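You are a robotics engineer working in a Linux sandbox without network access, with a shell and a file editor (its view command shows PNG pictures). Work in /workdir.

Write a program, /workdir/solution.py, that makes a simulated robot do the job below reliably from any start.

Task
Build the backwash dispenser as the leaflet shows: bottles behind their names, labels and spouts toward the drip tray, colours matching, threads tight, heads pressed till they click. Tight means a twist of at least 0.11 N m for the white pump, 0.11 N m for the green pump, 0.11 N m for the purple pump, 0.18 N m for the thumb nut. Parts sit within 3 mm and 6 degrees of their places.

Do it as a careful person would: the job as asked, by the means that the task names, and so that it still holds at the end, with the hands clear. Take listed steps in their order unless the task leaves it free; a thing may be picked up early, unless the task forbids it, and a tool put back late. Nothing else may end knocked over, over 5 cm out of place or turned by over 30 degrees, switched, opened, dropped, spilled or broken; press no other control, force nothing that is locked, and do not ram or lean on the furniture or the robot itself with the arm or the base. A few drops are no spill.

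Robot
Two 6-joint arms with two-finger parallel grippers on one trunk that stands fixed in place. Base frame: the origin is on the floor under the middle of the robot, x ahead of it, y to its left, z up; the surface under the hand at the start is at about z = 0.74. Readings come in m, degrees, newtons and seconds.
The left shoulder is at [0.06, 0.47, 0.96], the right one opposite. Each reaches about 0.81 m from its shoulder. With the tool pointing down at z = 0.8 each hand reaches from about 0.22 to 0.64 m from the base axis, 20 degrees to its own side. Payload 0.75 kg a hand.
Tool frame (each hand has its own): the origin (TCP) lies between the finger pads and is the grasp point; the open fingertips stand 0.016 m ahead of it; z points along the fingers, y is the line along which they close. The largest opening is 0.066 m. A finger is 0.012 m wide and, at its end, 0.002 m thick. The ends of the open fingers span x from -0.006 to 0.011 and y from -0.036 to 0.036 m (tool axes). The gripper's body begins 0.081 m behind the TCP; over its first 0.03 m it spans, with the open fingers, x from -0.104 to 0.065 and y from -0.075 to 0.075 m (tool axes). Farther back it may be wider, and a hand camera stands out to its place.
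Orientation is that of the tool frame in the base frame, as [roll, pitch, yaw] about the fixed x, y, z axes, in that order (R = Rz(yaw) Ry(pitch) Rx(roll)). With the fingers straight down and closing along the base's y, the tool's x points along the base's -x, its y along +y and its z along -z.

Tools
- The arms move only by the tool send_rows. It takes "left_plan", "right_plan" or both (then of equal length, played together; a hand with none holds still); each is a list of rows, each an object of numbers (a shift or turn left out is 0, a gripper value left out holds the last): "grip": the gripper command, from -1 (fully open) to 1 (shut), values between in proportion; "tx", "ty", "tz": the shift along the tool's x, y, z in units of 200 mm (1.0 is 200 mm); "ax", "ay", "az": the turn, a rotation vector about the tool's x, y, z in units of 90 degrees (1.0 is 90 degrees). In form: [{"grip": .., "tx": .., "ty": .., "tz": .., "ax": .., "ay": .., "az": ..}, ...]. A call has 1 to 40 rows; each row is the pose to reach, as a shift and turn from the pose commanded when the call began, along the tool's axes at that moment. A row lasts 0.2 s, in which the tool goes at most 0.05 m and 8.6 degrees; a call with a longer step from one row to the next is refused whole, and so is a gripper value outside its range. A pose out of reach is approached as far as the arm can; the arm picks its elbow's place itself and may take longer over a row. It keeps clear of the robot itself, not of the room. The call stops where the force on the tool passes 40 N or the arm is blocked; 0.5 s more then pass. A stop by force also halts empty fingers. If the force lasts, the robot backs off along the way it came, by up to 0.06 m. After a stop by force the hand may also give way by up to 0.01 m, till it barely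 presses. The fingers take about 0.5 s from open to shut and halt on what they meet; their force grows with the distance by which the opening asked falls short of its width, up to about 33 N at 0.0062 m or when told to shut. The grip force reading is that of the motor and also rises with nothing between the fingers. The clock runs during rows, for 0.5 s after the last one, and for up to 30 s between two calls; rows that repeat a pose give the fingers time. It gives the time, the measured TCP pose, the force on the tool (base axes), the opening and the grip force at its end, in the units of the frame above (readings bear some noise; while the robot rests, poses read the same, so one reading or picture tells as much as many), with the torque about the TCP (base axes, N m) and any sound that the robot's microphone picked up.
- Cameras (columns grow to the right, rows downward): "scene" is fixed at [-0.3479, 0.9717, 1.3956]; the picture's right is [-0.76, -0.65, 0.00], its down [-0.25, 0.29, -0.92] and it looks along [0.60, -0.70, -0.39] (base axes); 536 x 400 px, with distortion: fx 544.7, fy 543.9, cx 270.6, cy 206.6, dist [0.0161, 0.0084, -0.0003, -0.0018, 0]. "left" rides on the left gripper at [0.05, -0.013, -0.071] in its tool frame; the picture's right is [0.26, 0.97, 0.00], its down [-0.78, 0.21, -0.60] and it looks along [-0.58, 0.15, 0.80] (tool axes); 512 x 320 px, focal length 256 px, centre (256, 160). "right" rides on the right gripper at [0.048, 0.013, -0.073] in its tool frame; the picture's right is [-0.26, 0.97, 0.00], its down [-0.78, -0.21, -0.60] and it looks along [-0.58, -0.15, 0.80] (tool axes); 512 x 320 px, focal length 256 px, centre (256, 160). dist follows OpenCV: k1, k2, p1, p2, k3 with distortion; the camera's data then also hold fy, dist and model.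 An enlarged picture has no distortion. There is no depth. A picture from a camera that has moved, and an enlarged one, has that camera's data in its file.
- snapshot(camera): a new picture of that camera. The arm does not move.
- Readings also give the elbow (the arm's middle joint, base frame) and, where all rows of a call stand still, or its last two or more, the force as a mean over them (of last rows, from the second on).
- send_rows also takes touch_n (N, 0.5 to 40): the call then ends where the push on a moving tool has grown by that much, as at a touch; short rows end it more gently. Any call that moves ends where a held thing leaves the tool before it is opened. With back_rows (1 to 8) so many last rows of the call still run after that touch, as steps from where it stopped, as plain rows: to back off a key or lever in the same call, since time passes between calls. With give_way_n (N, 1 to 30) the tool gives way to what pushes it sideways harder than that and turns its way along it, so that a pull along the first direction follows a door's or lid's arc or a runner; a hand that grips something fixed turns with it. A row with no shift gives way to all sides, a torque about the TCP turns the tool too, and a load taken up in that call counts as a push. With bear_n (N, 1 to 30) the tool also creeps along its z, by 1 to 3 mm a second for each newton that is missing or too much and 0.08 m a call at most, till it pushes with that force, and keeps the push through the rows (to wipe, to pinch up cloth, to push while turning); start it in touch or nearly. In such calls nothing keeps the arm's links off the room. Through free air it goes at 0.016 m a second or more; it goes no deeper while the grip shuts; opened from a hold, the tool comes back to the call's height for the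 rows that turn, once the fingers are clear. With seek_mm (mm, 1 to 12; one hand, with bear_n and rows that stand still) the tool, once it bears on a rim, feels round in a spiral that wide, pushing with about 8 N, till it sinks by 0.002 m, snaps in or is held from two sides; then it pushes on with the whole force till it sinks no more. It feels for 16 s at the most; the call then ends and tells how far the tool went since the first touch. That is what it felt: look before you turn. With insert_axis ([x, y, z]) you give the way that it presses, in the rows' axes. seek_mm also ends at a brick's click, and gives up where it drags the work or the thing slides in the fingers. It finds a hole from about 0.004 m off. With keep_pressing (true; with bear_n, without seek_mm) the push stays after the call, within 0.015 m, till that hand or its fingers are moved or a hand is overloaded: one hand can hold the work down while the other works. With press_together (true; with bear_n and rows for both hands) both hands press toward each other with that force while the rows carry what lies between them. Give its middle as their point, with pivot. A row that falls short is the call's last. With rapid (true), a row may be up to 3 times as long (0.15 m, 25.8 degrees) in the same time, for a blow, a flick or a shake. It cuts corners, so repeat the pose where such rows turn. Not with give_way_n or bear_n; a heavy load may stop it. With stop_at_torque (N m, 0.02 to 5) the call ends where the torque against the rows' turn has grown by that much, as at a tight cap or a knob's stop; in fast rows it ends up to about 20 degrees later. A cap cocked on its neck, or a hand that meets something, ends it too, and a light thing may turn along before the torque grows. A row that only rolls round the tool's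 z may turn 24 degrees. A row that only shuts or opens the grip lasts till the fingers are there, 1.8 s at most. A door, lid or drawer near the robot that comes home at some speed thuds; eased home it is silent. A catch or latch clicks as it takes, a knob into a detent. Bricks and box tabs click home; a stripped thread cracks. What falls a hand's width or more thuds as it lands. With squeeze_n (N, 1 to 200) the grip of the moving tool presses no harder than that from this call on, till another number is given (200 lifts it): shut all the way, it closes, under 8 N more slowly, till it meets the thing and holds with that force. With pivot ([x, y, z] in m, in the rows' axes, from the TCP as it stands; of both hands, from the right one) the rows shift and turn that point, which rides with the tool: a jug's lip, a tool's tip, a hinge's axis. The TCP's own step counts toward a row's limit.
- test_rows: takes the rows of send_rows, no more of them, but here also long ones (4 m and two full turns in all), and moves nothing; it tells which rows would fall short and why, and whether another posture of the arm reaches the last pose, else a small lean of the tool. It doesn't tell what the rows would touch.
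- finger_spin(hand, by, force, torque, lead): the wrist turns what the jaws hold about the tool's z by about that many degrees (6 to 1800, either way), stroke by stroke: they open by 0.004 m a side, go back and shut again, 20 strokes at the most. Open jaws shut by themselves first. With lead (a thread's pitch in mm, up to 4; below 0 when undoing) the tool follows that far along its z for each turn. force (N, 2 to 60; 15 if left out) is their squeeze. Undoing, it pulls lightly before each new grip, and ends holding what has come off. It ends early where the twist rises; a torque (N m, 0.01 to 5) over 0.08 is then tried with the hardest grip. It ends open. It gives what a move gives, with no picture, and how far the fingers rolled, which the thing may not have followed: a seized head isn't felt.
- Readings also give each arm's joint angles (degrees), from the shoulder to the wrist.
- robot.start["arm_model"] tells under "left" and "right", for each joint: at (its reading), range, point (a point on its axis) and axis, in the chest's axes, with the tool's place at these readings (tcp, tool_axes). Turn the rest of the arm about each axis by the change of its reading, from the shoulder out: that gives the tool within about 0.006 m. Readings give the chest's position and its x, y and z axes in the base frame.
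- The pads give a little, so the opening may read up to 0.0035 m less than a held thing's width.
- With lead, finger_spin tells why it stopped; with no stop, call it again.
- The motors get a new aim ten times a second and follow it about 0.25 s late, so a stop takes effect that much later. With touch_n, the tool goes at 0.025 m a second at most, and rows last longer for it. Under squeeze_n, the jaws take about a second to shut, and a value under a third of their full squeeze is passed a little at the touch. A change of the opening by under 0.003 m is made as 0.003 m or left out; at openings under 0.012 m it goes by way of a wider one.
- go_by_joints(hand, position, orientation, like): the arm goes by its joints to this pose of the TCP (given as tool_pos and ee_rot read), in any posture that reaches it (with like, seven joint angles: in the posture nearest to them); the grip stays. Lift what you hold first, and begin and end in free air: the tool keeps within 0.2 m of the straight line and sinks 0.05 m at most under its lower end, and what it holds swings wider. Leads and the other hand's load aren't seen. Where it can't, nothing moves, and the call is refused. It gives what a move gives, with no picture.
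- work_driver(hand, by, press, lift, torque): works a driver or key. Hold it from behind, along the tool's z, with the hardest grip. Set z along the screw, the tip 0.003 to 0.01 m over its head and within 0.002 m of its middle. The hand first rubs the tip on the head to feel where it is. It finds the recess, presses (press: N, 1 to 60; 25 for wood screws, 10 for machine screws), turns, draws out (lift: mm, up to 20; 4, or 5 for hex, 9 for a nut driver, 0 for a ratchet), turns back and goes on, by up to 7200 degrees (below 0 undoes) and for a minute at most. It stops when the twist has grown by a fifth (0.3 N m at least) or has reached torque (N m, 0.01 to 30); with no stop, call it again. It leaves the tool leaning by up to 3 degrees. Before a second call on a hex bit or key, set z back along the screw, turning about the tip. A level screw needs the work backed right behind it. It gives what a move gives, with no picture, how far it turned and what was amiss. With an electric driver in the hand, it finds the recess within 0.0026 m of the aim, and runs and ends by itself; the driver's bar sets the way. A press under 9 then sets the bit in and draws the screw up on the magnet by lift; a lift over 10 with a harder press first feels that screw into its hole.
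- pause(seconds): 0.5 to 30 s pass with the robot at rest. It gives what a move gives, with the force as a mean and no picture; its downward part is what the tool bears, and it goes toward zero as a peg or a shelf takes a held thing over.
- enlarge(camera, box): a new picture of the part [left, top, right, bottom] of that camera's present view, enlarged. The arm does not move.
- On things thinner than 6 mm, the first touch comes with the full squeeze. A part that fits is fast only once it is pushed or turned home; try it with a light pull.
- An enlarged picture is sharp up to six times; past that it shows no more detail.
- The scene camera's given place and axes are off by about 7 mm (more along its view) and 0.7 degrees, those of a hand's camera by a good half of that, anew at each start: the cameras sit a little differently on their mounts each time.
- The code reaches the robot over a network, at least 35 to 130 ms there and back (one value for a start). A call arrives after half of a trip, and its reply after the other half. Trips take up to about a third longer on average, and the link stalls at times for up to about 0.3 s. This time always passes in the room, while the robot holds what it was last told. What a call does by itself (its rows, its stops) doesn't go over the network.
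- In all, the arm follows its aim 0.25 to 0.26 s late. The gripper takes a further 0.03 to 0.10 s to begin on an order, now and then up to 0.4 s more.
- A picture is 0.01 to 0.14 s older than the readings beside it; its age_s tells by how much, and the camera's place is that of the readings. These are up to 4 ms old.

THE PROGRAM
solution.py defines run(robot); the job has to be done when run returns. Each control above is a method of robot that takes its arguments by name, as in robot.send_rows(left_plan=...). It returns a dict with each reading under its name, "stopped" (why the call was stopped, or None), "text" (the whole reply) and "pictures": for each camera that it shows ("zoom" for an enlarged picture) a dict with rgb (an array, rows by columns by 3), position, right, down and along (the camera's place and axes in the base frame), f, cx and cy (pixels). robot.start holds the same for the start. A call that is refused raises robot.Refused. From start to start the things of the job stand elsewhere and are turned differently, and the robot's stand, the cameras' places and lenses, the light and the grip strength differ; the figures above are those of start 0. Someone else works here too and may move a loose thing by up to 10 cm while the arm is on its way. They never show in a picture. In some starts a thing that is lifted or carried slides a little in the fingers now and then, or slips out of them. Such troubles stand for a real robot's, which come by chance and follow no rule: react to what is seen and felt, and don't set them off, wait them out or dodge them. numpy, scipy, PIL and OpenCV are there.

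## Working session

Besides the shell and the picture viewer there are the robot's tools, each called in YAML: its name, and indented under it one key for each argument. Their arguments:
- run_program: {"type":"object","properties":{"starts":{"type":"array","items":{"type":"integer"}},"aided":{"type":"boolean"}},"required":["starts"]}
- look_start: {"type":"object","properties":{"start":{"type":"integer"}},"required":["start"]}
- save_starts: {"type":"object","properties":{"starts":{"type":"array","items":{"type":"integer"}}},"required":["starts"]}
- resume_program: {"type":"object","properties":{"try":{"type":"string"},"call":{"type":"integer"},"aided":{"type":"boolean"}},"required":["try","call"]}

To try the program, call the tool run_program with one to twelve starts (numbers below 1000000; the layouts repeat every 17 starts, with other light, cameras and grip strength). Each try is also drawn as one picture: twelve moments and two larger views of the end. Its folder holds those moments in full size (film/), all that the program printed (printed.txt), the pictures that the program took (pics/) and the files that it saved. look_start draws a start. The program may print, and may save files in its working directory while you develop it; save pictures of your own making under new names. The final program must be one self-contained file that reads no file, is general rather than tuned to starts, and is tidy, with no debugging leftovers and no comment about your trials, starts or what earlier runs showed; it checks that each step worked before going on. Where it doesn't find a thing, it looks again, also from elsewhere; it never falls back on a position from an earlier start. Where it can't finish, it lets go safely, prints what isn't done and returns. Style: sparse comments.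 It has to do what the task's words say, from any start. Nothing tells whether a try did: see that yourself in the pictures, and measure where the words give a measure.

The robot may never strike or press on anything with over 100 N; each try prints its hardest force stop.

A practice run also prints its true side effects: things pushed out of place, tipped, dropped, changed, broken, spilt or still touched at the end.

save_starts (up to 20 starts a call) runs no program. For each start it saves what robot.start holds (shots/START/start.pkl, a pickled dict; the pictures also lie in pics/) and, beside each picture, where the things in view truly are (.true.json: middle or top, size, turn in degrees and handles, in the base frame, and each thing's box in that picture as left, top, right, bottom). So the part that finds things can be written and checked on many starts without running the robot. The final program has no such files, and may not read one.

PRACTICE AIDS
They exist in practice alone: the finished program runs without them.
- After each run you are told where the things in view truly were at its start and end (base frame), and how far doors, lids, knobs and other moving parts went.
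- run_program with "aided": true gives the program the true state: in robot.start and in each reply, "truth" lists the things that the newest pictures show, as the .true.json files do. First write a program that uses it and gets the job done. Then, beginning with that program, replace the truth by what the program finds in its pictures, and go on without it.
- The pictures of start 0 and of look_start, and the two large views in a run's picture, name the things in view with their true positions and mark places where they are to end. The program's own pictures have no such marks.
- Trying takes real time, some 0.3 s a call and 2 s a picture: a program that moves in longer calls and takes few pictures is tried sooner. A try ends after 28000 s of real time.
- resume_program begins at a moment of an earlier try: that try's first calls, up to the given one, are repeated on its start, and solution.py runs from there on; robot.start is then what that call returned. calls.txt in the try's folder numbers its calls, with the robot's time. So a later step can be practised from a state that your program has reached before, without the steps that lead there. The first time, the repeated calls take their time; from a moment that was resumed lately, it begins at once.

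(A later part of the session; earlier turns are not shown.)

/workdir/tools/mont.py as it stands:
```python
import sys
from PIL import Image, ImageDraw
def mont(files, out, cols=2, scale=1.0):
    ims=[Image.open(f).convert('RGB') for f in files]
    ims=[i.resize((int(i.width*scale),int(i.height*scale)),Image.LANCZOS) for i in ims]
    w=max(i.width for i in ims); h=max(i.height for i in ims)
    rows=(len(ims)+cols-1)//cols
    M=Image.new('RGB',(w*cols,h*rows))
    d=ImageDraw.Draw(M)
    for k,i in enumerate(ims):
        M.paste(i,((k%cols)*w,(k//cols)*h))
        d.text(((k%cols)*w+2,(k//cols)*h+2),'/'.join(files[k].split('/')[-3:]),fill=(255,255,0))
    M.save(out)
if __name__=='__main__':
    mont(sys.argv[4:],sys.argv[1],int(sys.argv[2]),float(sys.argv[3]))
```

run_program:
  starts: [0]

```text
start 0: the program ran to its end; ended at 20 s after 21 calls; force stops 0; side effects: none; picture: runs/003_start0/film.png
truly, at the start (base frame, m): shampoo refill bottle middle [0.527, 0.346, 0.802], turned -87.0 degrees; conditioner refill bottle middle [0.449, 0.448, 0.802], turned 71.0 degrees; toner refill bottle middle [0.583, 0.26, 0.802], turned -82.0 degrees; locking bar middle [0.669, 0.354, 0.758], turned -84.0 degrees; drip tray middle [0.426, -0.145, 0.749], turned -87.0 degrees; drip grid middle [0.395, 0.218, 0.755], turned -103.0 degrees; white pump middle [0.452, -0.434, 0.755], turned 64.0 degrees; white pump head middle [0.572, -0.353, 0.749], turned -44.0 degrees; green pump middle [0.472, -0.069, 0.759], turned 120.0 degrees; green pump head middle [0.665, -0.503, 0.749], turned -13.0 degrees; purple pump middle [0.394, -0.481, 0.755], turned 49.0 degrees; purple pump head middle [0.556, -0.277, 0.749], turned -96.0 degrees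; thumb nut middle [0.386, -0.377, 0.748], turned -159.0 degrees; thumb nut middle [0.442, -0.318, 0.748], turned -112.0 degrees; pump holder middle [0.664, -0.303, 0.796], turned -87.0 degrees; dispenser stand middle [0.593, -0.007, 0.804], turned -87.0 degrees
truly, at the end (base frame, m): shampoo refill bottle middle [0.527, 0.346, 0.802], turned -87.0 degrees; conditioner refill bottle middle [0.449, 0.448, 0.802], turned 71.0 degrees; toner refill bottle middle [0.583, 0.26, 0.802], turned -82.0 degrees; locking bar middle [0.669, 0.354, 0.758], turned -84.0 degrees; drip tray middle [0.426, -0.145, 0.749], turned -87.0 degrees; drip grid middle [0.395, 0.218, 0.755], turned -103.0 degrees; white pump middle [0.452, -0.434, 0.755], turned 64.0 degrees; white pump head middle [0.572, -0.353, 0.749], turned -44.0 degrees; green pump middle [0.472, -0.069, 0.759], turned 120.0 degrees; green pump head middle [0.665, -0.503, 0.749], turned -13.0 degrees; purple pump middle [0.394, -0.481, 0.755], turned 49.0 degrees; purple pump head middle [0.556, -0.277, 0.749], turned -96.0 degrees; thumb nut middle [0.386, -0.377, 0.748], turned -159.0 degrees; thumb nut middle [0.442, -0.318, 0.748], turned -112.0 degrees; pump holder middle [0.664, -0.303, 0.796], turned -87.0 degrees; dispenser stand middle [0.593, -0.007, 0.804], turned -87.0 degrees
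0.0], [0.0, 1.0, 0.0], [0.0, 0.0, 1.0]]
1.0386600494384766 clock: 15.9
left_tool_pos: [0.2877, 0.0308, 1.0707]
left_ee_rot: [178.9, -0.6, 179.7]
left_contact_force: [2.4, -4.0, 1.5]
left_mean force: [1.93, -3.79, 2.19]
left_wrist_torque: [0.01, -0.01, 0.01]
left_finger_gap: 0.066
left_grasp_force: 0.2
left_joint angles: [62.6, 33.1, 0.0, 39.2, 0.1, 109.1, 62.3]
left_elbow: [0.158, 0.2798, 1.1791]
right_tool_pos: [0.3976, -0.3993, 0.8916]
right_ee_rot: [-179.7, -1.4, -179.9]
right_contact_force: [3.3, 1.7, -1.4]
right_mean force: [3.28, 1.01, -0.7]
right_wrist_torque: [-0.03, -0.05, -0.03]
right_finger_gap: 0.0
right_grasp_force: 25.3
right_joint angles: [11.8, 7.0, 0.0, 115.0, 0.0, 59.5, 11.6]
right_elbow: [0.1541, -0.45, 1.25]
right joints allow a turn about the tool's z of: [160.0, -180.0]
chest position: [0.0001, -0.0, 0.9601]
chest axes: [[1.0, 0.0, 0.0], [0.0, 1.0, 0.0], [0.0, 0.0, 1.0]]
1.9139833450317383 clock: 17.9
left_tool_pos: [0.2877, 0.0308, 1.0707]
left_ee_rot: [178.9, -0.6, 179.7]
left_contact_force: [3.2, -4.7, 3.1]
left_wrist_torque: [0.03, 0.0, 0.03]
left_finger_gap: 0.066
left_grasp_force: 0.0
left_joint angles: [62.6, 33.1, 0.0, 39.2, 0.1, 109.1, 62.3]
left_elbow: [0.158, 0.2798, 1.1791]
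right_tool_pos: [0.3968, -0.3991, 0.8919]
right_ee_rot: [-178.5, 0.3, 90.5]
right_contact_force: [1.1, 0.2, -1.1]
right_wrist_torque: [-0.01, -0.06, 0.06]
right_finger_gap: 0.0
right_grasp_force: 25.8
right_joint angles: [11.8, 6.9, 0.0, 115.1, 0.1, 59.5, 101.3]
right_elbow: [0.153, -0.45, 1.251]
chest position: [0.0001, -0.0, 0.9601]
chest axes: [[1.0, 0.0, 0.0], [0.0, 1.0, 0.0], [0.0, 0.0, 1.0]]
2.1965396404266357 clock: 20.0
left_tool_pos: [0.2877, 0.0308, 1.0707]
left_ee_rot: [178.9, -0.6, 179.7]
left_contact_force: [1.6, -4.8, 1.9]
left_mean force: [1.96, -3.9, 2.35]
left_wrist_torque: [0.06, 0.01, 0.0]
left_finger_gap: 0.066
left_grasp_force: 0.0
left_joint angles: [62.6, 33.1, 0.0, 39.2, 0.1, 109.1, 62.3]
left_elbow: [0.158, 0.2798, 1.1791]
right_tool_pos: [0.3968, -0.3991, 0.8919]
right_ee_rot: [-178.5, 0.3, 90.4]
right_contact_force: [2.1, 1.1, -0.9]
right_mean force: [1.55, 0.53, -0.79]
right_wrist_torque: [-0.02, -0.08, 0.05]
right_finger_gap: 0.0
right_grasp_force: 26.0
right_joint angles: [11.8, 6.9, 0.0, 115.1, 0.1, 59.5, 101.3]
right_elbow: [0.153, -0.45, 1.251]
chest position: [0.0001, -0.0, 0.9601]
chest axes: [[1.0, 0.0, 0.0], [0.0, 1.0, 0.0], [0.0, 0.0, 1.0]]
fingers rolled: 0.0
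strokes: 0
stopped: the jaws are shut, and hold nothing
```

```bash
cd /workdir; ls runs; d=$(ls -d runs/* | tail -1); grep -v '^left_\|^chest' $d/printed.txt | cut -c1-900; cat $d/calls.txt; ls $d/pics
```

```text
002_start0
003_start0
/workdir/runs/003_start0 ['.link', 'solution.py', 'printed.txt', 'pics'] 2 3.13.15 (main, Aug  5 2026, 12:25:43) [GCC 15.3.0]
0.9781763553619385 clock: 1.6
right_tool_pos: [0.4501, -0.3474, 0.9548]
right_ee_rot: [179.7, 0.3, 179.8]
right_contact_force: [0.3, -0.6, 1.4]
right_wrist_torque: [0.02, 0.05, -0.07]
right_finger_gap: 0.066
right_grasp_force: 0.0
right_joint angles: [17.3, 12.0, 0.0, 94.8, 0.3, 72.9, 17.4]
right_elbow: [0.1752, -0.4341, 1.2409]
right joints allow a turn about the tool's z of: [150.0, -190.0]
1.0456938743591309 clock: 3.2
right_tool_pos: [0.4503, -0.3473, 0.9544]
right_ee_rot: [179.7, 0.3, 179.9]
right_contact_force: [-0.1, 0.3, 0.8]
right_mean force: [0.14, 0.1, 1.53]
right_wrist_torque: [0.01, 0.1, -0.05]
right_finger_gap: 0.066
right_grasp_force: 0.0
right_joint angles: [17.3, 12.1, 0.0, 94.8, 0.3, 72.9, 17.3]
right_elbow: [0.1752, -0.4341, 1.2409]
0.62 4.0 [0.4495, -0.3473, 0.9533] [179.7, 0.2, 179.9] [17.3, 12.1, 0.0, 95.0, 0.3, 72.8, 17.3] [0.8, -0.4, 0.8]
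0.57 4.9 [0.4489, -0.3477, 0.9523] [179.7, 0.0, 179.9] [17.3, 12.1, 0.0, 95.2, 0.3, 72.7, 17.3] [1.0, 0.2, 0.5]
0.53 5.7 [0.4478, -0.348, 0.9511] [179.8, -0.1, 179.9] [17.3, 12.1, 0.0, 95.4, 0.3, 72.6, 17.3] [2.3, 1.0, -0.8]
0.97 6.5 [0.4471, -0.3483, 0.9502] [179.8, -0.3, 179.9] [17.3, 12.0, 0.0, 95.7, 0.3, 72.6, 17.3] [2.3, 0.2, -0.6]
0.75 7.3 [0.4471, -0.3483, 0.9502] [179.8, -0.3, 179.9] [17.3, 12.0, 0.0, 95.7, 0.3, 72.6, 17.3] [3.3, 0.2, 1.1]
0.74 8.2 [0.4456, -0.3487, 0.9469] [179.9, -0.5, 179.9] [17.3, 12.0, 0.0, 96.3, 0.3, 72.1, 17.3] [4.0, 0.4, -0.2]
0.75 9.0 [0.4456, -0.3487, 0.9467] [179.8, -0.5, 179.9] [17.3, 12.0, 0.0, 96.3, 0.3, 72.1, 17.3] [3.7, 0.5, -0.7]
0.78 9.8 [0.4456, -0.3487, 0.9467] [179.8, -0.5, 179.9] [17.3, 12.1, 0.0, 96.3, 0.3, 72.1, 17.3] [0.5, 0.4, -0.6]
0.63 10.7 [0.4456, -0.3487, 0.9467] [179.8, -0.5, 179.9] [17.3, 12.1, 0.0, 96.3, 0.3, 72.1, 17.3] [0.9, -0.2, -0.8]
0.53 11.5 [0.4453, -0.3487, 0.9468] [179.9, -0.5, 179.9] [17.3, 12.1, 0.0, 96.3, 0.3, 72.2, 17.3] [-1.7, -0.9, -0.8]
0.92 12.3 [0.446, -0.3482, 0.9479] [179.8, -0.4, 179.9] [17.3, 12.1, 0.0, 96.1, 0.3, 72.3, 17.3] [-2.0, -0.1, -2.1]
0.74 13.1 [0.4465, -0.3483, 0.9485] [179.8, -0.3, 179.9] [17.3, 12.1, 0.0, 96.0, 0.3, 72.3, 17.3] [-3.8, -0.5, -1.0]
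0.18458843231201172 right hand would fall short: row 6, 7, 8, 9, 10 (row 6: the arm is stretched; short by 0.018 m and 0.0 degrees; no clear posture reaches the last pose from here)
0.7086682319641113 taken dict_keys(['stopped', 'text', 'taken', 'pictures'])
0.4170048236846924 2.00 times; it has an f, cx and cy of its own dict_keys(['stopped', 'text', '2.00 times; it has an f, cx and cy of its own', 'pictures'])
1.1370055675506592 clock: 14.7
right_tool_pos: [0.3985, -0.3988, 0.8917]
right_ee_rot: [-179.9, -1.4, 180.0]
right_contact_force: [3.9, 1.5, -0.6]
right_wrist_torque: [0.01, 0.03, -0.07]
right_finger_gap: 0.066
right_grasp_force: 0.1
right_joint angles: [11.8, 7.1, 0.0, 114.9, 0.2, 59.4, 11.7]
right_elbow: [0.1541, -0.45, 1.25]
1.0386600494384766 clock: 15.9
right_tool_pos: [0.3976, -0.3993, 0.8916]
right_ee_rot: [-179.7, -1.4, -179.9]
right_contact_force: [3.3, 1.7, -1.4]
right_mean force: [3.28, 1.01, -0.7]
right_wrist_torque: [-0.03, -0.05, -0.03]
right_finger_gap: 0.0
right_grasp_force: 25.3
right_joint angles: [11.8, 7.0, 0.0, 115.0, 0.0, 59.5, 11.6]
right_elbow: [0.1541, -0.45, 1.25]
right joints allow a turn about the tool's z of: [160.0, -180.0]
1.9139833450317383 clock: 17.9
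right_tool_pos: [0.3968, -0.3991, 0.8919]
right_ee_rot: [-178.5, 0.3, 90.5]
right_contact_force: [1.1, 0.2, -1.1]
right_wrist_torque: [-0.01, -0.06, 0.06]
right_finger_gap: 0.0
right_grasp_force: 25.8
right_joint angles: [11.8, 6.9, 0.0, 115.1, 0.1, 59.5, 101.3]
right_elbow: [0.153, -0.45, 1.251]
2.1965396404266357 clock: 20.0
right_tool_pos: [0.3968, -0.3991, 0.8919]
right_ee_rot: [-178.5, 0.3, 90.4]
right_contact_force: [2.1, 1.1, -0.9]
right_mean force: [1.55, 0.53, -0.79]
right_wrist_torque: [-0.02, -0.08, 0.05]
right_finger_gap: 0.0
right_grasp_force: 26.0
right_joint angles: [11.8, 6.9, 0.0, 115.1, 0.1, 59.5, 101.3]
right_elbow: [0.153, -0.45, 1.251]
fingers rolled: 0.0
strokes: 0
stopped: the jaws are shut, and hold nothing
1 1.6 s send_rows
2 3.2 s pause
3 4.0 s send_rows
4 4.9 s send_rows
5 5.7 s send_rows
6 6.5 s send_rows
7 7.3 s send_rows
8 8.2 s send_rows
9 9.0 s send_rows
10 9.8 s send_rows
11 10.7 s send_rows
12 11.5 s send_rows
13 12.3 s send_rows
14 13.1 s send_rows
15 13.2 s test_rows
16 13.4 s snapshot
17 13.5 s enlarge
18 14.7 s go_by_joints
19 15.9 s send_rows
20 17.9 s go_by_joints
21 20.0 s finger_spin
000_left.json
000_left.png
000_right.json
000_right.png
000_scene.json
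000_scene.png
018_right.json
018_right.png
019_zoom.json
019_zoom.png
```

```bash
cd /workdir; ls
mkdir -p src exp; cat > src/base0.py <<'EOF'
import numpy as np, cv2, pickle, time
from scipy.spatial.transform import Rotation as Rot

def rot(v): return Rot.from_rotvec(np.asarray(v, float)).as_matrix()
def rvec(R): return Rot.from_matrix(R).as_rotvec()
def Rx(a): return rot([np.radians(a), 0, 0])
def Ry(a): return rot([0, np.radians(a), 0])
def Rz(a): return rot([0, 0, np.radians(a)])
def frame(R=np.eye(3), p=(0, 0, 0)):
    T = np.eye(4); T[:3, :3] = R; T[:3, 3] = p
    return T
def inv(T): return frame(T[:3, :3].T, -T[:3, :3].T @ T[:3, 3])
DOWN = np.diag([-1., 1., -1.])
def tool(p, az=0, tilt=0, roll=0): return frame(Rz(az) @ Ry(-tilt) @ DOWN @ Rz(roll), p)
SH = {'left': np.array([0.06, 0.47, 0.96]), 'right': np.array([0.06, -0.47, 0.96])}
def azim(h, p): return np.degrees(np.arctan2(p[1] - SH[h][1], p[0] - SH[h][0]))

class Bot:
    def __init__(s, robot):
        s.robot = robot; s.r = dict(robot.start); s.log = []; s.n = 0
        s.cmd = {h: s.pose(h) for h in SH}
    def pose(s, h):
        return frame(Rot.from_euler('xyz', s.r[h + '_ee_rot'], degrees=True).as_matrix(), s.r[h + '_tool_pos'])
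    def call(s, name, **k):
        r = getattr(s.robot, name)(**k); s.n += 1
        s.r.update({a: b for a, b in r.items() if a != 'pictures'})
        s.log.append((s.n, name, {a: b for a, b in r.items() if a != 'pictures'}, {h: s.cmd[h].copy() for h in SH}))
        return r
    def rows(s, h, Ts, grip=None):
        out = []
        for T in Ts:
            D = inv(s.cmd[h]) @ T
            r = dict(zip(('tx', 'ty', 'tz', 'ax', 'ay', 'az'), map(float, np.r_[D[:3, 3] / 0.2, rvec(D[:3, :3]) / (np.pi / 2)])))
            if grip is not None: r['grip'] = grip
            out.append(r)
        return out
    def line(s, A, B, v=0.04, w=7, n=None):
        a = rvec(A[:3, :3].T @ B[:3, :3]); d = B[:3, 3] - A[:3, 3]
        n = n or int(max(np.linalg.norm(d) / v, np.degrees(np.linalg.norm(a)) / w)) + 1
        return [frame(A[:3, :3] @ rot(a * i / n), A[:3, 3] + d * i / n) for i in range(1, n + 1)]
    def path(s, h, Ts, grip=None, **k):
        for i in range(0, len(Ts), 40):
            rows = s.rows(h, Ts[i:i + 40], grip); s.cmd[h] = Ts[i:i + 40][-1]
            r = s.call('send_rows', **{h + '_plan': rows}, **k)
            if r['stopped']:
                print('STOP', r['stopped']); s.cmd[h] = s.pose(h); break
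        return r
    def move(s, h, T, grip=None, v=0.04, w=7, **k):
        return s.path(h, s.line(s.cmd[h], T, v, w), grip, **k)
    def grip(s, h, g, **k):
        return s.call('send_rows', **{h + '_plan': [dict(grip=g)]}, **k)
    def show(s, h, tag=''):
        r = s.r
        print(s.n, tag, h, r[h + '_tool_pos'], r[h + '_ee_rot'], 'F', r[h + '_contact_force'], 'T', r[h + '_wrist_torque'], 'gap', r[h + '_finger_gap'], r[h + '_grasp_force'], 'q', r[h + '_joint angles'], r.get('sound', ''))
    def pic(s, cam, box=None, tag=''):
        r = s.call('snapshot', camera=cam) if box is None else s.call('enlarge', camera=cam, box=[int(b) for b in box])
        p = dict(r['pictures'][cam if box is None else 'zoom']); p['rgb'] = np.array(p['rgb'])
        p['cam'] = cam; p['tag'] = tag; p['truth'] = r.get('truth'); p['read'] = {k: v for k, v in s.r.items() if k.startswith(cam)}
        pickle.dump(p, open('p%04d_%s.pkl' % (s.n, tag), 'wb'))
        return p
    def truth(s, name):
        return [t for t in s.call('snapshot', camera='scene')['truth'] if t['name'] == name]
    def save(s): pickle.dump(s.log, open('log.pkl', 'wb'))
EOF
cat > exp/e1.py <<'EOF'
def run(robot):
    b = Bot(robot)
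    st = [t for t in robot.start['truth'] if 'stand' in t['name']][0]
    S = frame(Rz(st['yaw'] + 90), st['centre'][:2] + [0.74])
    b.move('left', tool([0.33, 0.35, 1.05]))
    h = 'right'
    post = (S @ [0.04, -0.125, 0.09, 1])[:3]
    az = azim(h, post)
    back = tool(post, az, 45) @ frame(p=[0, 0, -0.07])
    b.move(h, frame(p=[0, 0, 0.06]) @ back); b.move(h, back); b.show(h); b.pic(h, tag='a'); b.pic('scene', tag='s')
    b.move(h, tool(post, az, 45), v=0.02); b.show(h); b.pic(h, tag='b')
    b.grip(h, 1); b.show(h); b.pic(h, tag='c')
    for i in range(8):
        b.move(h, frame(p=[-0.007, -0.003, 0]) @ b.cmd[h], v=0.004); b.show(h)
    print(b.truth('dispenser stand'))
    for i in range(6):
        b.move(h, frame(p=[0, 0, 0.006]) @ b.cmd[h], v=0.004); b.show(h)
    print(b.truth('dispenser stand'))
    b.pic(h, tag='d')
    b.save()
EOF
cat src/base0.py exp/e1.py > solution.py
```

```text
pics
runs
shots
solution.py
start0
tmp
tools
```

run_program:
  starts: [2]
  aided: true

```text
start 2: the program ran to its end; ended at 22 s after 26 calls; force stops 0; side effects: bw base is still touched; picture: runs/004_start2/film.png
truly, at the start (base frame, m): shampoo refill bottle middle [0.517, 0.334, 0.802], turned -85.0 degrees; conditioner refill bottle middle [0.525, 0.501, 0.802], turned -10.0 degrees; toner refill bottle middle [0.532, 0.232, 0.802], turned -130.0 degrees; locking bar middle [0.648, 0.342, 0.758], turned -93.0 degrees; drip tray middle [0.433, -0.097, 0.749], turned 82.0 degrees; drip grid middle [0.371, 0.336, 0.755], turned 88.0 degrees; white pump middle [0.41, -0.349, 0.752], turned 175.0 degrees; white pump head middle [0.497, -0.28, 0.749], turned -78.0 degrees; green pump middle [0.383, -0.25, 0.752], turned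 148.0 degrees; green pump head middle [0.495, -0.416, 0.749], turned 27.0 degrees; purple pump middle [0.645, -0.273, 0.756], turned -93.0 degrees; purple pump head middle [0.533, -0.194, 0.749], turned 54.0 degrees; thumb nut middle [0.358, -0.361, 0.748], turned 86.0 degrees; thumb nut middle [0.345, -0.423, 0.748], turned 5.0 degrees; dispenser stand middle [0.574, 0.021, 0.804], turned -93.0 degrees; pump holder middle [0.613, -0.282, 0.796], turned -93.0 degrees
truly, at the end (base frame, m): shampoo refill bottle middle [0.517, 0.334, 0.802], turned -85.0 degrees; conditioner refill bottle middle [0.525, 0.501, 0.802], turned -10.0 degrees; toner refill bottle middle [0.532, 0.232, 0.802], turned -130.0 degrees; locking bar middle [0.648, 0.342, 0.758], turned -93.0 degrees; drip tray middle [0.404, -0.09, 0.749], turned 73.0 degrees; drip grid middle [0.371, 0.336, 0.755], turned 88.0 degrees; white pump middle [0.41, -0.349, 0.752], turned 175.0 degrees; white pump head middle [0.497, -0.28, 0.749], turned -78.0 degrees; green pump middle [0.383, -0.25, 0.752], turned 148.0 degrees; green pump head middle [0.495, -0.416, 0.749], turned 27.0 degrees; purple pump middle [0.645, -0.273, 0.756], turned -93.0 degrees; purple pump head middle [0.533, -0.194, 0.749], turned 54.0 degrees; thumb nut middle [0.358, -0.361, 0.748], turned 86.0 degrees; thumb nut middle [0.345, -0.423, 0.748], turned 5.0 degrees; dispenser stand middle [0.54, 0.002, 0.804], turned -109.0 degrees; pump holder middle [0.613, -0.282, 0.796], turned -93.0 degrees
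0.8292] [-179.9, 45.5, -146.5] F [11.7, 7.7, 0.2] T [0.02, -0.03, -0.04] gap 0.0102 32.9 q [33.4, 45.9, 0.0, 75.6, -0.1, 13.1, 0.1] 
11  right [0.6003, -0.1119, 0.8291] [-179.9, 45.4, -146.5] F [10.1, 6.8, -0.1] T [0.05, 0.0, -0.01] gap 0.0102 32.8 q [33.6, 44.7, 0.0, 78.0, -0.7, 12.0, 0.7] 
12  right [0.5936, -0.1145, 0.8289] [180.0, 45.4, -146.5] F [10.8, 6.2, -0.2] T [0.03, 0.0, -0.04] gap 0.0102 33.1 q [33.7, 43.6, 0.0, 80.2, -1.0, 10.8, 1.1] 
13  right [0.5858, -0.1174, 0.8285] [179.9, 45.4, -146.5] F [11.4, 7.7, -0.5] T [-0.02, -0.05, -0.11] gap 0.0102 33.0 q [33.9, 42.3, 0.0, 82.9, -1.6, 9.5, 1.8] 
14  right [0.579, -0.1199, 0.8287] [-180.0, 45.3, -146.5] F [10.7, 7.1, 0.3] T [0.08, 0.0, 0.01] gap 0.0102 33.3 q [34.1, 41.1, 0.0, 85.2, -2.8, 8.4, 3.1] 
15  right [0.5712, -0.1223, 0.8283] [179.9, 45.2, -146.5] F [10.9, 6.8, -0.5] T [0.01, -0.08, -0.03] gap 0.0102 32.5 q [34.4, 40.0, 0.0, 87.4, -4.0, 7.4, 4.6] 
16  right [0.5634, -0.1246, 0.8283] [-180.0, 45.2, -146.4] F [11.5, 6.8, -0.3] T [0.04, -0.04, -0.04] gap 0.0102 33.2 q [34.7, 38.8, 0.0, 89.9, -6.5, 6.1, 7.1] 
17  right [0.5554, -0.1275, 0.8279] [179.9, 45.1, -146.3] F [10.1, 7.7, 0.7] T [0.11, -0.12, -0.02] gap 0.0102 32.7 q [34.9, 37.7, 0.0, 92.2, -8.8, 5.1, 9.6] 
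[{'name': 'dispenser stand', 'centre': [0.548, 0.005, 0.804], 'size': [0.292, 0.152, 0.128], 'yaw': -105.0, 'tilt': 0, 'foot_top_z': [0.74, 0.868]}]
19  right [0.5526, -0.1278, 0.8278] [179.9, 44.4, -146.4] F [8.7, 7.8, -2.0] T [0.11, -0.15, -0.02] gap 0.0102 32.6 q [35.1, 37.4, 0.0, 92.4, -8.7, 5.9, 9.6] 
20  right [0.5504, -0.1282, 0.828] [179.7, 43.7, -146.6] F [8.9, 8.0, -3.5] T [0.02, -0.04, -0.01] gap 0.0102 33.2 q [35.2, 37.1, 0.0, 92.5, -7.4, 6.8, 8.6] 
21  right [0.5479, -0.1287, 0.8281] [179.6, 43.2, -146.7] F [8.2, 8.4, -6.6] T [0.14, -0.12, -0.05] gap 0.0102 32.9 q [35.3, 36.8, 0.0, 92.7, -7.1, 7.4, 8.4] 
22  right [0.5447, -0.1287, 0.8278] [179.5, 42.3, -146.7] F [6.7, 7.2, -8.5] T [0.12, -0.14, -0.07] gap 0.0102 32.8 q [35.4, 36.5, 0.0, 92.8, -6.0, 8.5, 7.5] 
23  right [0.5415, -0.1292, 0.8277] [179.5, 41.4, -146.5] F [6.5, 7.8, -10.6] T [0.11, -0.09, -0.11] gap 0.0102 33.4 q [35.6, 36.2, 0.0, 92.9, -5.5, 9.6, 7.0] 
24  right [0.5398, -0.1292, 0.828] [179.5, 40.9, -146.4] F [7.9, 8.4, -12.3] T [0.17, -0.16, -0.1] gap 0.0099 32.9 q [35.7, 36.0, 0.0, 93.0, -5.2, 10.2, 6.6] 
[{'name': 'dispenser stand', 'centre': [0.54, 0.002, 0.804], 'size': [0.292, 0.152, 0.128], 'yaw': -109.0, 'tilt': 0, 'foot_top_z': [0.74, 0.868]}]
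```

```bash
cd /workdir; d=$(ls -d runs/* | tail -1); cat $d/printed.txt | cut -c1-300; ls $d/pics | grep png; python3 tools/mont.py tmp/a.png 2 1.2 $(ls $d/pics/*.png | grep -v /000_)
```

```text
3  right [0.566, -0.131, 0.8849] [179.4, 45.2, -146.5] F [-1.0, 1.1, 0.9] T [-0.03, 0.05, 0.02] gap 0.0659 0.0 q [33.6, 32.4, 0.0, 88.9, 2.2, 13.6, -2.1] 
6  right [0.6051, -0.1062, 0.8292] [179.9, 44.6, -146.1] F [-4.0, -2.2, 1.4] T [0.0, -0.02, 0.01] gap 0.0659 0.0 q [33.6, 46.1, 0.0, 74.7, 1.3, 14.6, -1.4] 
8  right [0.6081, -0.1088, 0.8289] [179.8, 44.6, -146.8] F [0.6, -1.6, 0.3] T [0.09, 0.0, -0.03] gap 0.0102 33.6 q [33.3, 46.3, 0.0, 74.3, 0.5, 14.9, -0.5] 
10  right [0.6069, -0.1095, 0.8292] [-179.9, 45.5, -146.5] F [11.7, 7.7, 0.2] T [0.02, -0.03, -0.04] gap 0.0102 32.9 q [33.4, 45.9, 0.0, 75.6, -0.1, 13.1, 0.1] 
11  right [0.6003, -0.1119, 0.8291] [-179.9, 45.4, -146.5] F [10.1, 6.8, -0.1] T [0.05, 0.0, -0.01] gap 0.0102 32.8 q [33.6, 44.7, 0.0, 78.0, -0.7, 12.0, 0.7] 
12  right [0.5936, -0.1145, 0.8289] [180.0, 45.4, -146.5] F [10.8, 6.2, -0.2] T [0.03, 0.0, -0.04] gap 0.0102 33.1 q [33.7, 43.6, 0.0, 80.2, -1.0, 10.8, 1.1] 
13  right [0.5858, -0.1174, 0.8285] [179.9, 45.4, -146.5] F [11.4, 7.7, -0.5] T [-0.02, -0.05, -0.11] gap 0.0102 33.0 q [33.9, 42.3, 0.0, 82.9, -1.6, 9.5, 1.8] 
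14  right [0.579, -0.1199, 0.8287] [-180.0, 45.3, -146.5] F [10.7, 7.1, 0.3] T [0.08, 0.0, 0.01] gap 0.0102 33.3 q [34.1, 41.1, 0.0, 85.2, -2.8, 8.4, 3.1] 
15  right [0.5712, -0.1223, 0.8283] [179.9, 45.2, -146.5] F [10.9, 6.8, -0.5] T [0.01, -0.08, -0.03] gap 0.0102 32.5 q [34.4, 40.0, 0.0, 87.4, -4.0, 7.4, 4.6] 
16  right [0.5634, -0.1246, 0.8283] [-180.0, 45.2, -146.4] F [11.5, 6.8, -0.3] T [0.04, -0.04, -0.04] gap 0.0102 33.2 q [34.7, 38.8, 0.0, 89.9, -6.5, 6.1, 7.1] 
17  right [0.5554, -0.1275, 0.8279] [179.9, 45.1, -146.3] F [10.1, 7.7, 0.7] T [0.11, -0.12, -0.02] gap 0.0102 32.7 q [34.9, 37.7, 0.0, 92.2, -8.8, 5.1, 9.6] 
[{'name': 'dispenser stand', 'centre': [0.548, 0.005, 0.804], 'size': [0.292, 0.152, 0.128], 'yaw': -105.0, 'tilt': 0, 'foot_top_z': [0.74, 0.868]}]
19  right [0.5526, -0.1278, 0.8278] [179.9, 44.4, -146.4] F [8.7, 7.8, -2.0] T [0.11, -0.15, -0.02] gap 0.0102 32.6 q [35.1, 37.4, 0.0, 92.4, -8.7, 5.9, 9.6] 
20  right [0.5504, -0.1282, 0.828] [179.7, 43.7, -146.6] F [8.9, 8.0, -3.5] T [0.02, -0.04, -0.01] gap 0.0102 33.2 q [35.2, 37.1, 0.0, 92.5, -7.4, 6.8, 8.6] 
21  right [0.5479, -0.1287, 0.8281] [179.6, 43.2, -146.7] F [8.2, 8.4, -6.6] T [0.14, -0.12, -0.05] gap 0.0102 32.9 q [35.3, 36.8, 0.0, 92.7, -7.1, 7.4, 8.4] 
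22  right [0.5447, -0.1287, 0.8278] [179.5, 42.3, -146.7] F [6.7, 7.2, -8.5] T [0.12, -0.14, -0.07] gap 0.0102 32.8 q [35.4, 36.5, 0.0, 92.8, -6.0, 8.5, 7.5] 
23  right [0.5415, -0.1292, 0.8277] [179.5, 41.4, -146.5] F [6.5, 7.8, -10.6] T [0.11, -0.09, -0.11] gap 0.0102 33.4 q [35.6, 36.2, 0.0, 92.9, -5.5, 9.6, 7.0] 
24  right [0.5398, -0.1292, 0.828] [179.5, 40.9, -146.4] F [7.9, 8.4, -12.3] T [0.17, -0.16, -0.1] gap 0.0099 32.9 q [35.7, 36.0, 0.0, 93.0, -5.2, 10.2, 6.6] 
[{'name': 'dispenser stand', 'centre': [0.54, 0.002, 0.804], 'size': [0.292, 0.152, 0.128], 'yaw': -109.0, 'tilt': 0, 'foot_top_z': [0.74, 0.868]}]
000_left.png
000_right.png
000_scene.png
005_right.png
006_scene.png
008_right.png
010_right.png
020_scene.png
028_scene.png
029_right.png
```

View /workdir/tmp/a.png

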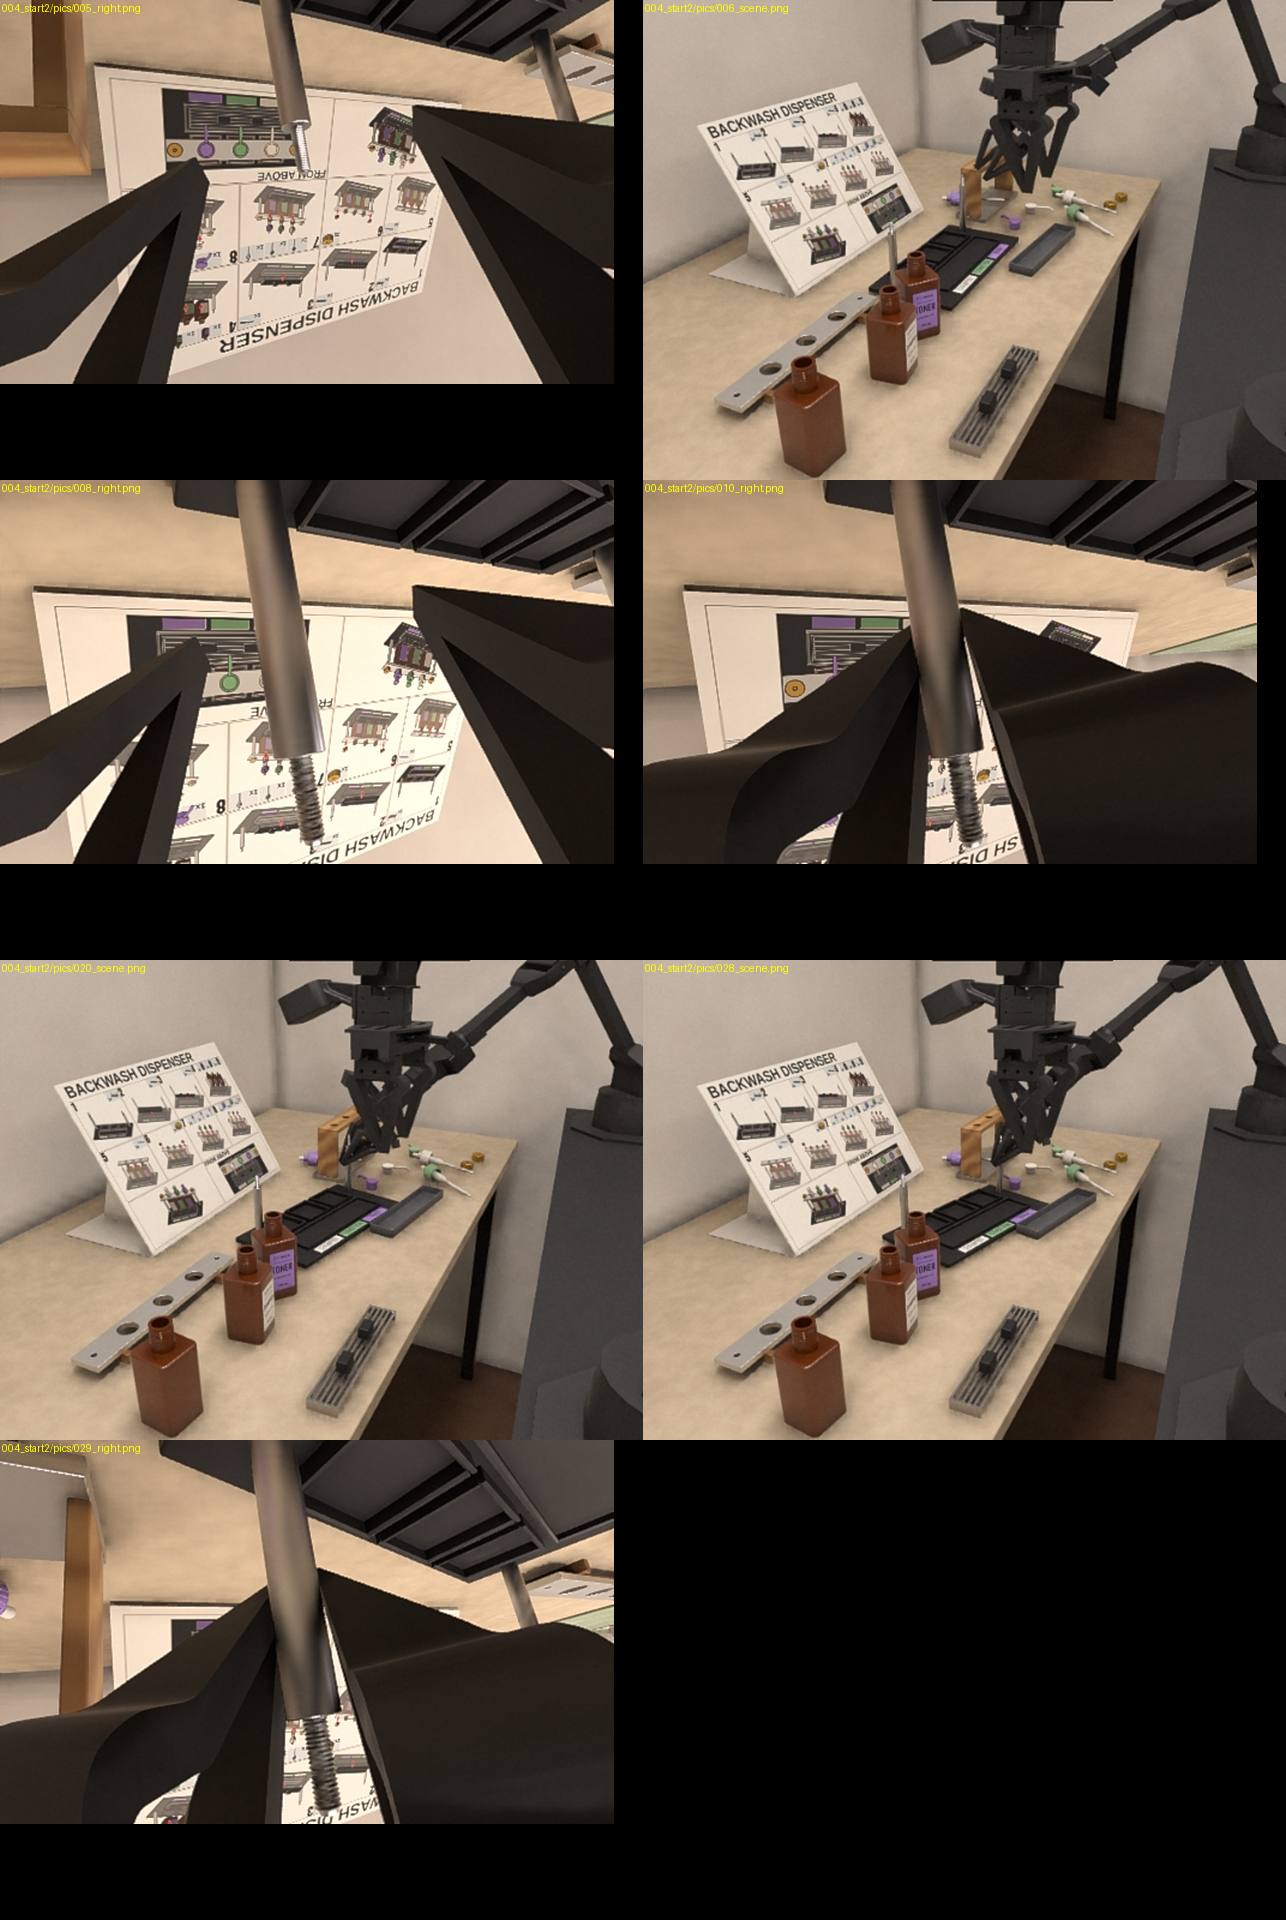

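```bash
cd /workdir; pip list 2>/dev/null | head -40; which gcc g++ cc
cat >> src/base0.py <<'EOF'

M_TOOL = np.array([[0, 0, 1], [0, 1, 0], [-1, 0, 0.]])
LIM = np.array([[-175, 175], [-104, 70], [2, 178], [-175, 175], [-105, 126], [-175, 175.]])
def fk(h, q):
    A = Rz(q[0]) @ Ry(q[1]); e = SH[h] + A @ [0.06, 0, 0.3]
    F = A @ Ry(q[2] - 90); w = e + F[:, 0] * 0.3
    R = F @ Rx(q[3]) @ Ry(q[4]) @ Rx(q[5]) @ M_TOOL
    return frame(R, w + R[:, 2] * 0.2)
def ik(h, T, flip=False):
    w = T[:3, 3] - T[:3, 2] * 0.2 - SH[h]
    L1 = np.hypot(0.06, 0.3); d = np.linalg.norm(w)
    if d > L1 + 0.3 - 0.003: return None
    q0 = np.degrees(np.arctan2(w[1], w[0]))
    up = np.degrees(np.arctan2(w[2], np.hypot(w[0], w[1])))
    a = np.degrees(np.arccos((L1**2 + d * d - 0.09) / (2 * L1 * d))); g = np.degrees(np.arccos((0.09 + d * d - L1**2) / (0.6 * d)))
    q1 = 90 - (up + a) - np.degrees(np.arctan2(0.06, 0.3)); pitch = g - up
    W = (Rz(q0) @ Ry(pitch)).T @ T[:3, :3] @ M_TOOL.T
    s = -1 if flip else 1
    q = np.array([q0, q1, pitch - q1 + 90, np.degrees(np.arctan2(s * W[1, 0], -s * W[2, 0])), s * np.degrees(np.arccos(np.clip(W[0, 0], -1, 1))), np.degrees(np.arctan2(s * W[0, 1], s * W[0, 2]))])
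    return q if np.all((q > LIM[:, 0]) & (q < LIM[:, 1])) else None
def joints(b, h):
    q = np.delete(np.array(b.r[h + '_joint angles']), 2)
    return q * ([-1, 1, 1, -1, 1, -1] if h == 'left' else 1)
def jmove(b, h, T, grip=None):
    q0 = ik(h, b.cmd[h]); q1 = ik(h, T)
    if q1 is None: print('unreachable', T[:3, 3]); return False
    for n in range(1, 200):
        Ts = [fk(h, q0 + (q1 - q0) * i / n) for i in range(n + 1)]
        if all(np.linalg.norm(A[:3, 3] - B[:3, 3]) < 0.045 and np.linalg.norm(rvec(A[:3, :3].T @ B[:3, :3])) < np.radians(8.3) for A, B in zip(Ts, Ts[1:])): break
    b.path(h, Ts[1:], grip); return True
def cam_of(p): return frame(np.c_[p['right'], p['down'], p['along']], p['position'])
def proj(p, X):
    c = (np.atleast_2d(X) - p['position']) @ np.c_[p['right'], p['down'], p['along']]
    return c[:, :2] / c[:, 2:] * p['f'] + [p['cx'], p['cy']]
def box_at(p, X, r):
    H, W = p['rgb'].shape[:2]; u = proj(p, X)[0]; w = min(W / 2, max(W / 12, r * p['f'] / np.linalg.norm(np.array(X) - p['position']))); hh = w * H / W
    u = np.clip(u, [w, hh], [W - w, H - hh])
    return [u[0] - w, u[1] - hh, u[0] + w, u[1] + hh]
EOF
cat > exp/e2.py <<'EOF'
def run(robot):
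    t0 = time.time(); print('t0', t0 % 10000)
    b = Bot(robot)
    tr = {t['name']: t for t in robot.start['truth']}
    HC = {h: inv(b.pose(h)) @ cam_of(robot.start['pictures'][h]) for h in SH}
    for h in SH: print(h, HC[h].round(4).tolist(), ik(h, b.pose(h)), joints(b, h))
    def look(h, X, az, tilt, roll, dist, tag, r=None):
        T = tool([0, 0, 0], az, tilt, roll); C = T @ HC[h]
        ray = C[:3, :3] @ [0, -0.3, 1]; ray /= np.linalg.norm(ray)
        T[:3, 3] = np.array(X) - ray * dist - C[:3, 3]
        if T[2, 3] < 0.90: print('low', tag); return
        if not jmove(b, h, T): return
        b.call('pause', seconds=0.5)
        p = b.pic(h, tag=tag)
        if r: b.pic(h, box_at(p, X, r), tag=tag + 'z')
    park = {'left': tool([0.28, 0.55, 1.08]), 'right': tool([0.28, -0.55, 1.08])}
    S = np.array(tr['dispenser stand']['centre']); S[2] = 0.76
    jmove(b, 'left', park['left'])
    for i, (az, tilt, roll, d) in enumerate([(30, 0, 0, 0.33), (30, 10, 0, 0.3), (0, 10, 0, 0.3), (40, 25, 160, 0.33), (40, 35, -160, 0.33), (40, 20, 90, 0.33), (40, 20, -90, 0.33), (30, -15, 0, 0.4), (60, 0, 0, 0.45)]):
        look('right', S, az, tilt, roll, d, 'standR%d' % i, 0.17)
    jmove(b, 'right', park['right'])
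    for i, (az, tilt, roll, d) in enumerate([(-30, 0, 0, 0.33), (-30, 10, 0, 0.3), (0, 10, 0, 0.3), (-40, 25, 160, 0.33), (-40, 35, -160, 0.33), (-40, 20, 90, 0.33), (-40, 20, -90, 0.33), (-30, -15, 0, 0.4), (-60, 0, 0, 0.45)]):
        look('left', S, az, tilt, roll, d, 'standL%d' % i, 0.17)
    for n, r in (('locking bar', 0.16), ('drip grid', 0.12), ('shampoo refill bottle', 0.1)):
        X = tr[n]['centre']
        for i, (az, tilt, roll, d) in enumerate([(0, 0, 0, 0.3), (0, 15, 160, 0.3), (0, 0, 90, 0.3)]):
            look('left', X, az, tilt, roll, d, n.split()[1] + str(i), r)
    jmove(b, 'left', park['left'])
    for n, r in (('drip tray', 0.12), ('thumb nut', 0.03), ('green pump', 0.09), ('white pump head', 0.05), ('pump holder', 0.13)):
        X = tr[n]['centre']
        for i, (az, tilt, roll, d) in enumerate([(0, 0, 0, 0.28), (0, 15, 160, 0.28), (0, 0, -90, 0.28)]):
            look('right', X, az, tilt, roll, d, n.replace(' ', '') + str(i), r)
    jmove(b, 'right', park['right'])
    sp = b.pic('scene', tag='scene')
    for n, t in tr.items():
        b.pic('scene', box_at(sp, t['centre'], max(t['size']) * 0.7), tag='S' + n.replace(' ', ''))
    d = sp['along']; az = np.degrees(np.arctan2(d[1], d[0]))
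    for i, roll in enumerate((0, 90, -90)):
        T = tool([0.42, 0.3, 1.0], az, 0, roll)
        if jmove(b, 'left', T):
            p = b.pic('scene', box_at(sp, T[:3, 3] + [0, 0, 0.07], 0.16), tag='hand%d' % i); b.show('left')
    b.save(); print('t', time.time() - t0)
EOF
cat src/base0.py exp/e2.py > solution.py
```

```text
which: no gcc in (/usr/local/sbin:/usr/local/bin:/usr/sbin:/usr/bin:/sbin:/bin)
which: no g++ in (/usr/local/sbin:/usr/local/bin:/usr/sbin:/usr/bin:/sbin:/bin)
which: no cc in (/usr/local/sbin:/usr/local/bin:/usr/sbin:/usr/bin:/sbin:/bin)
```

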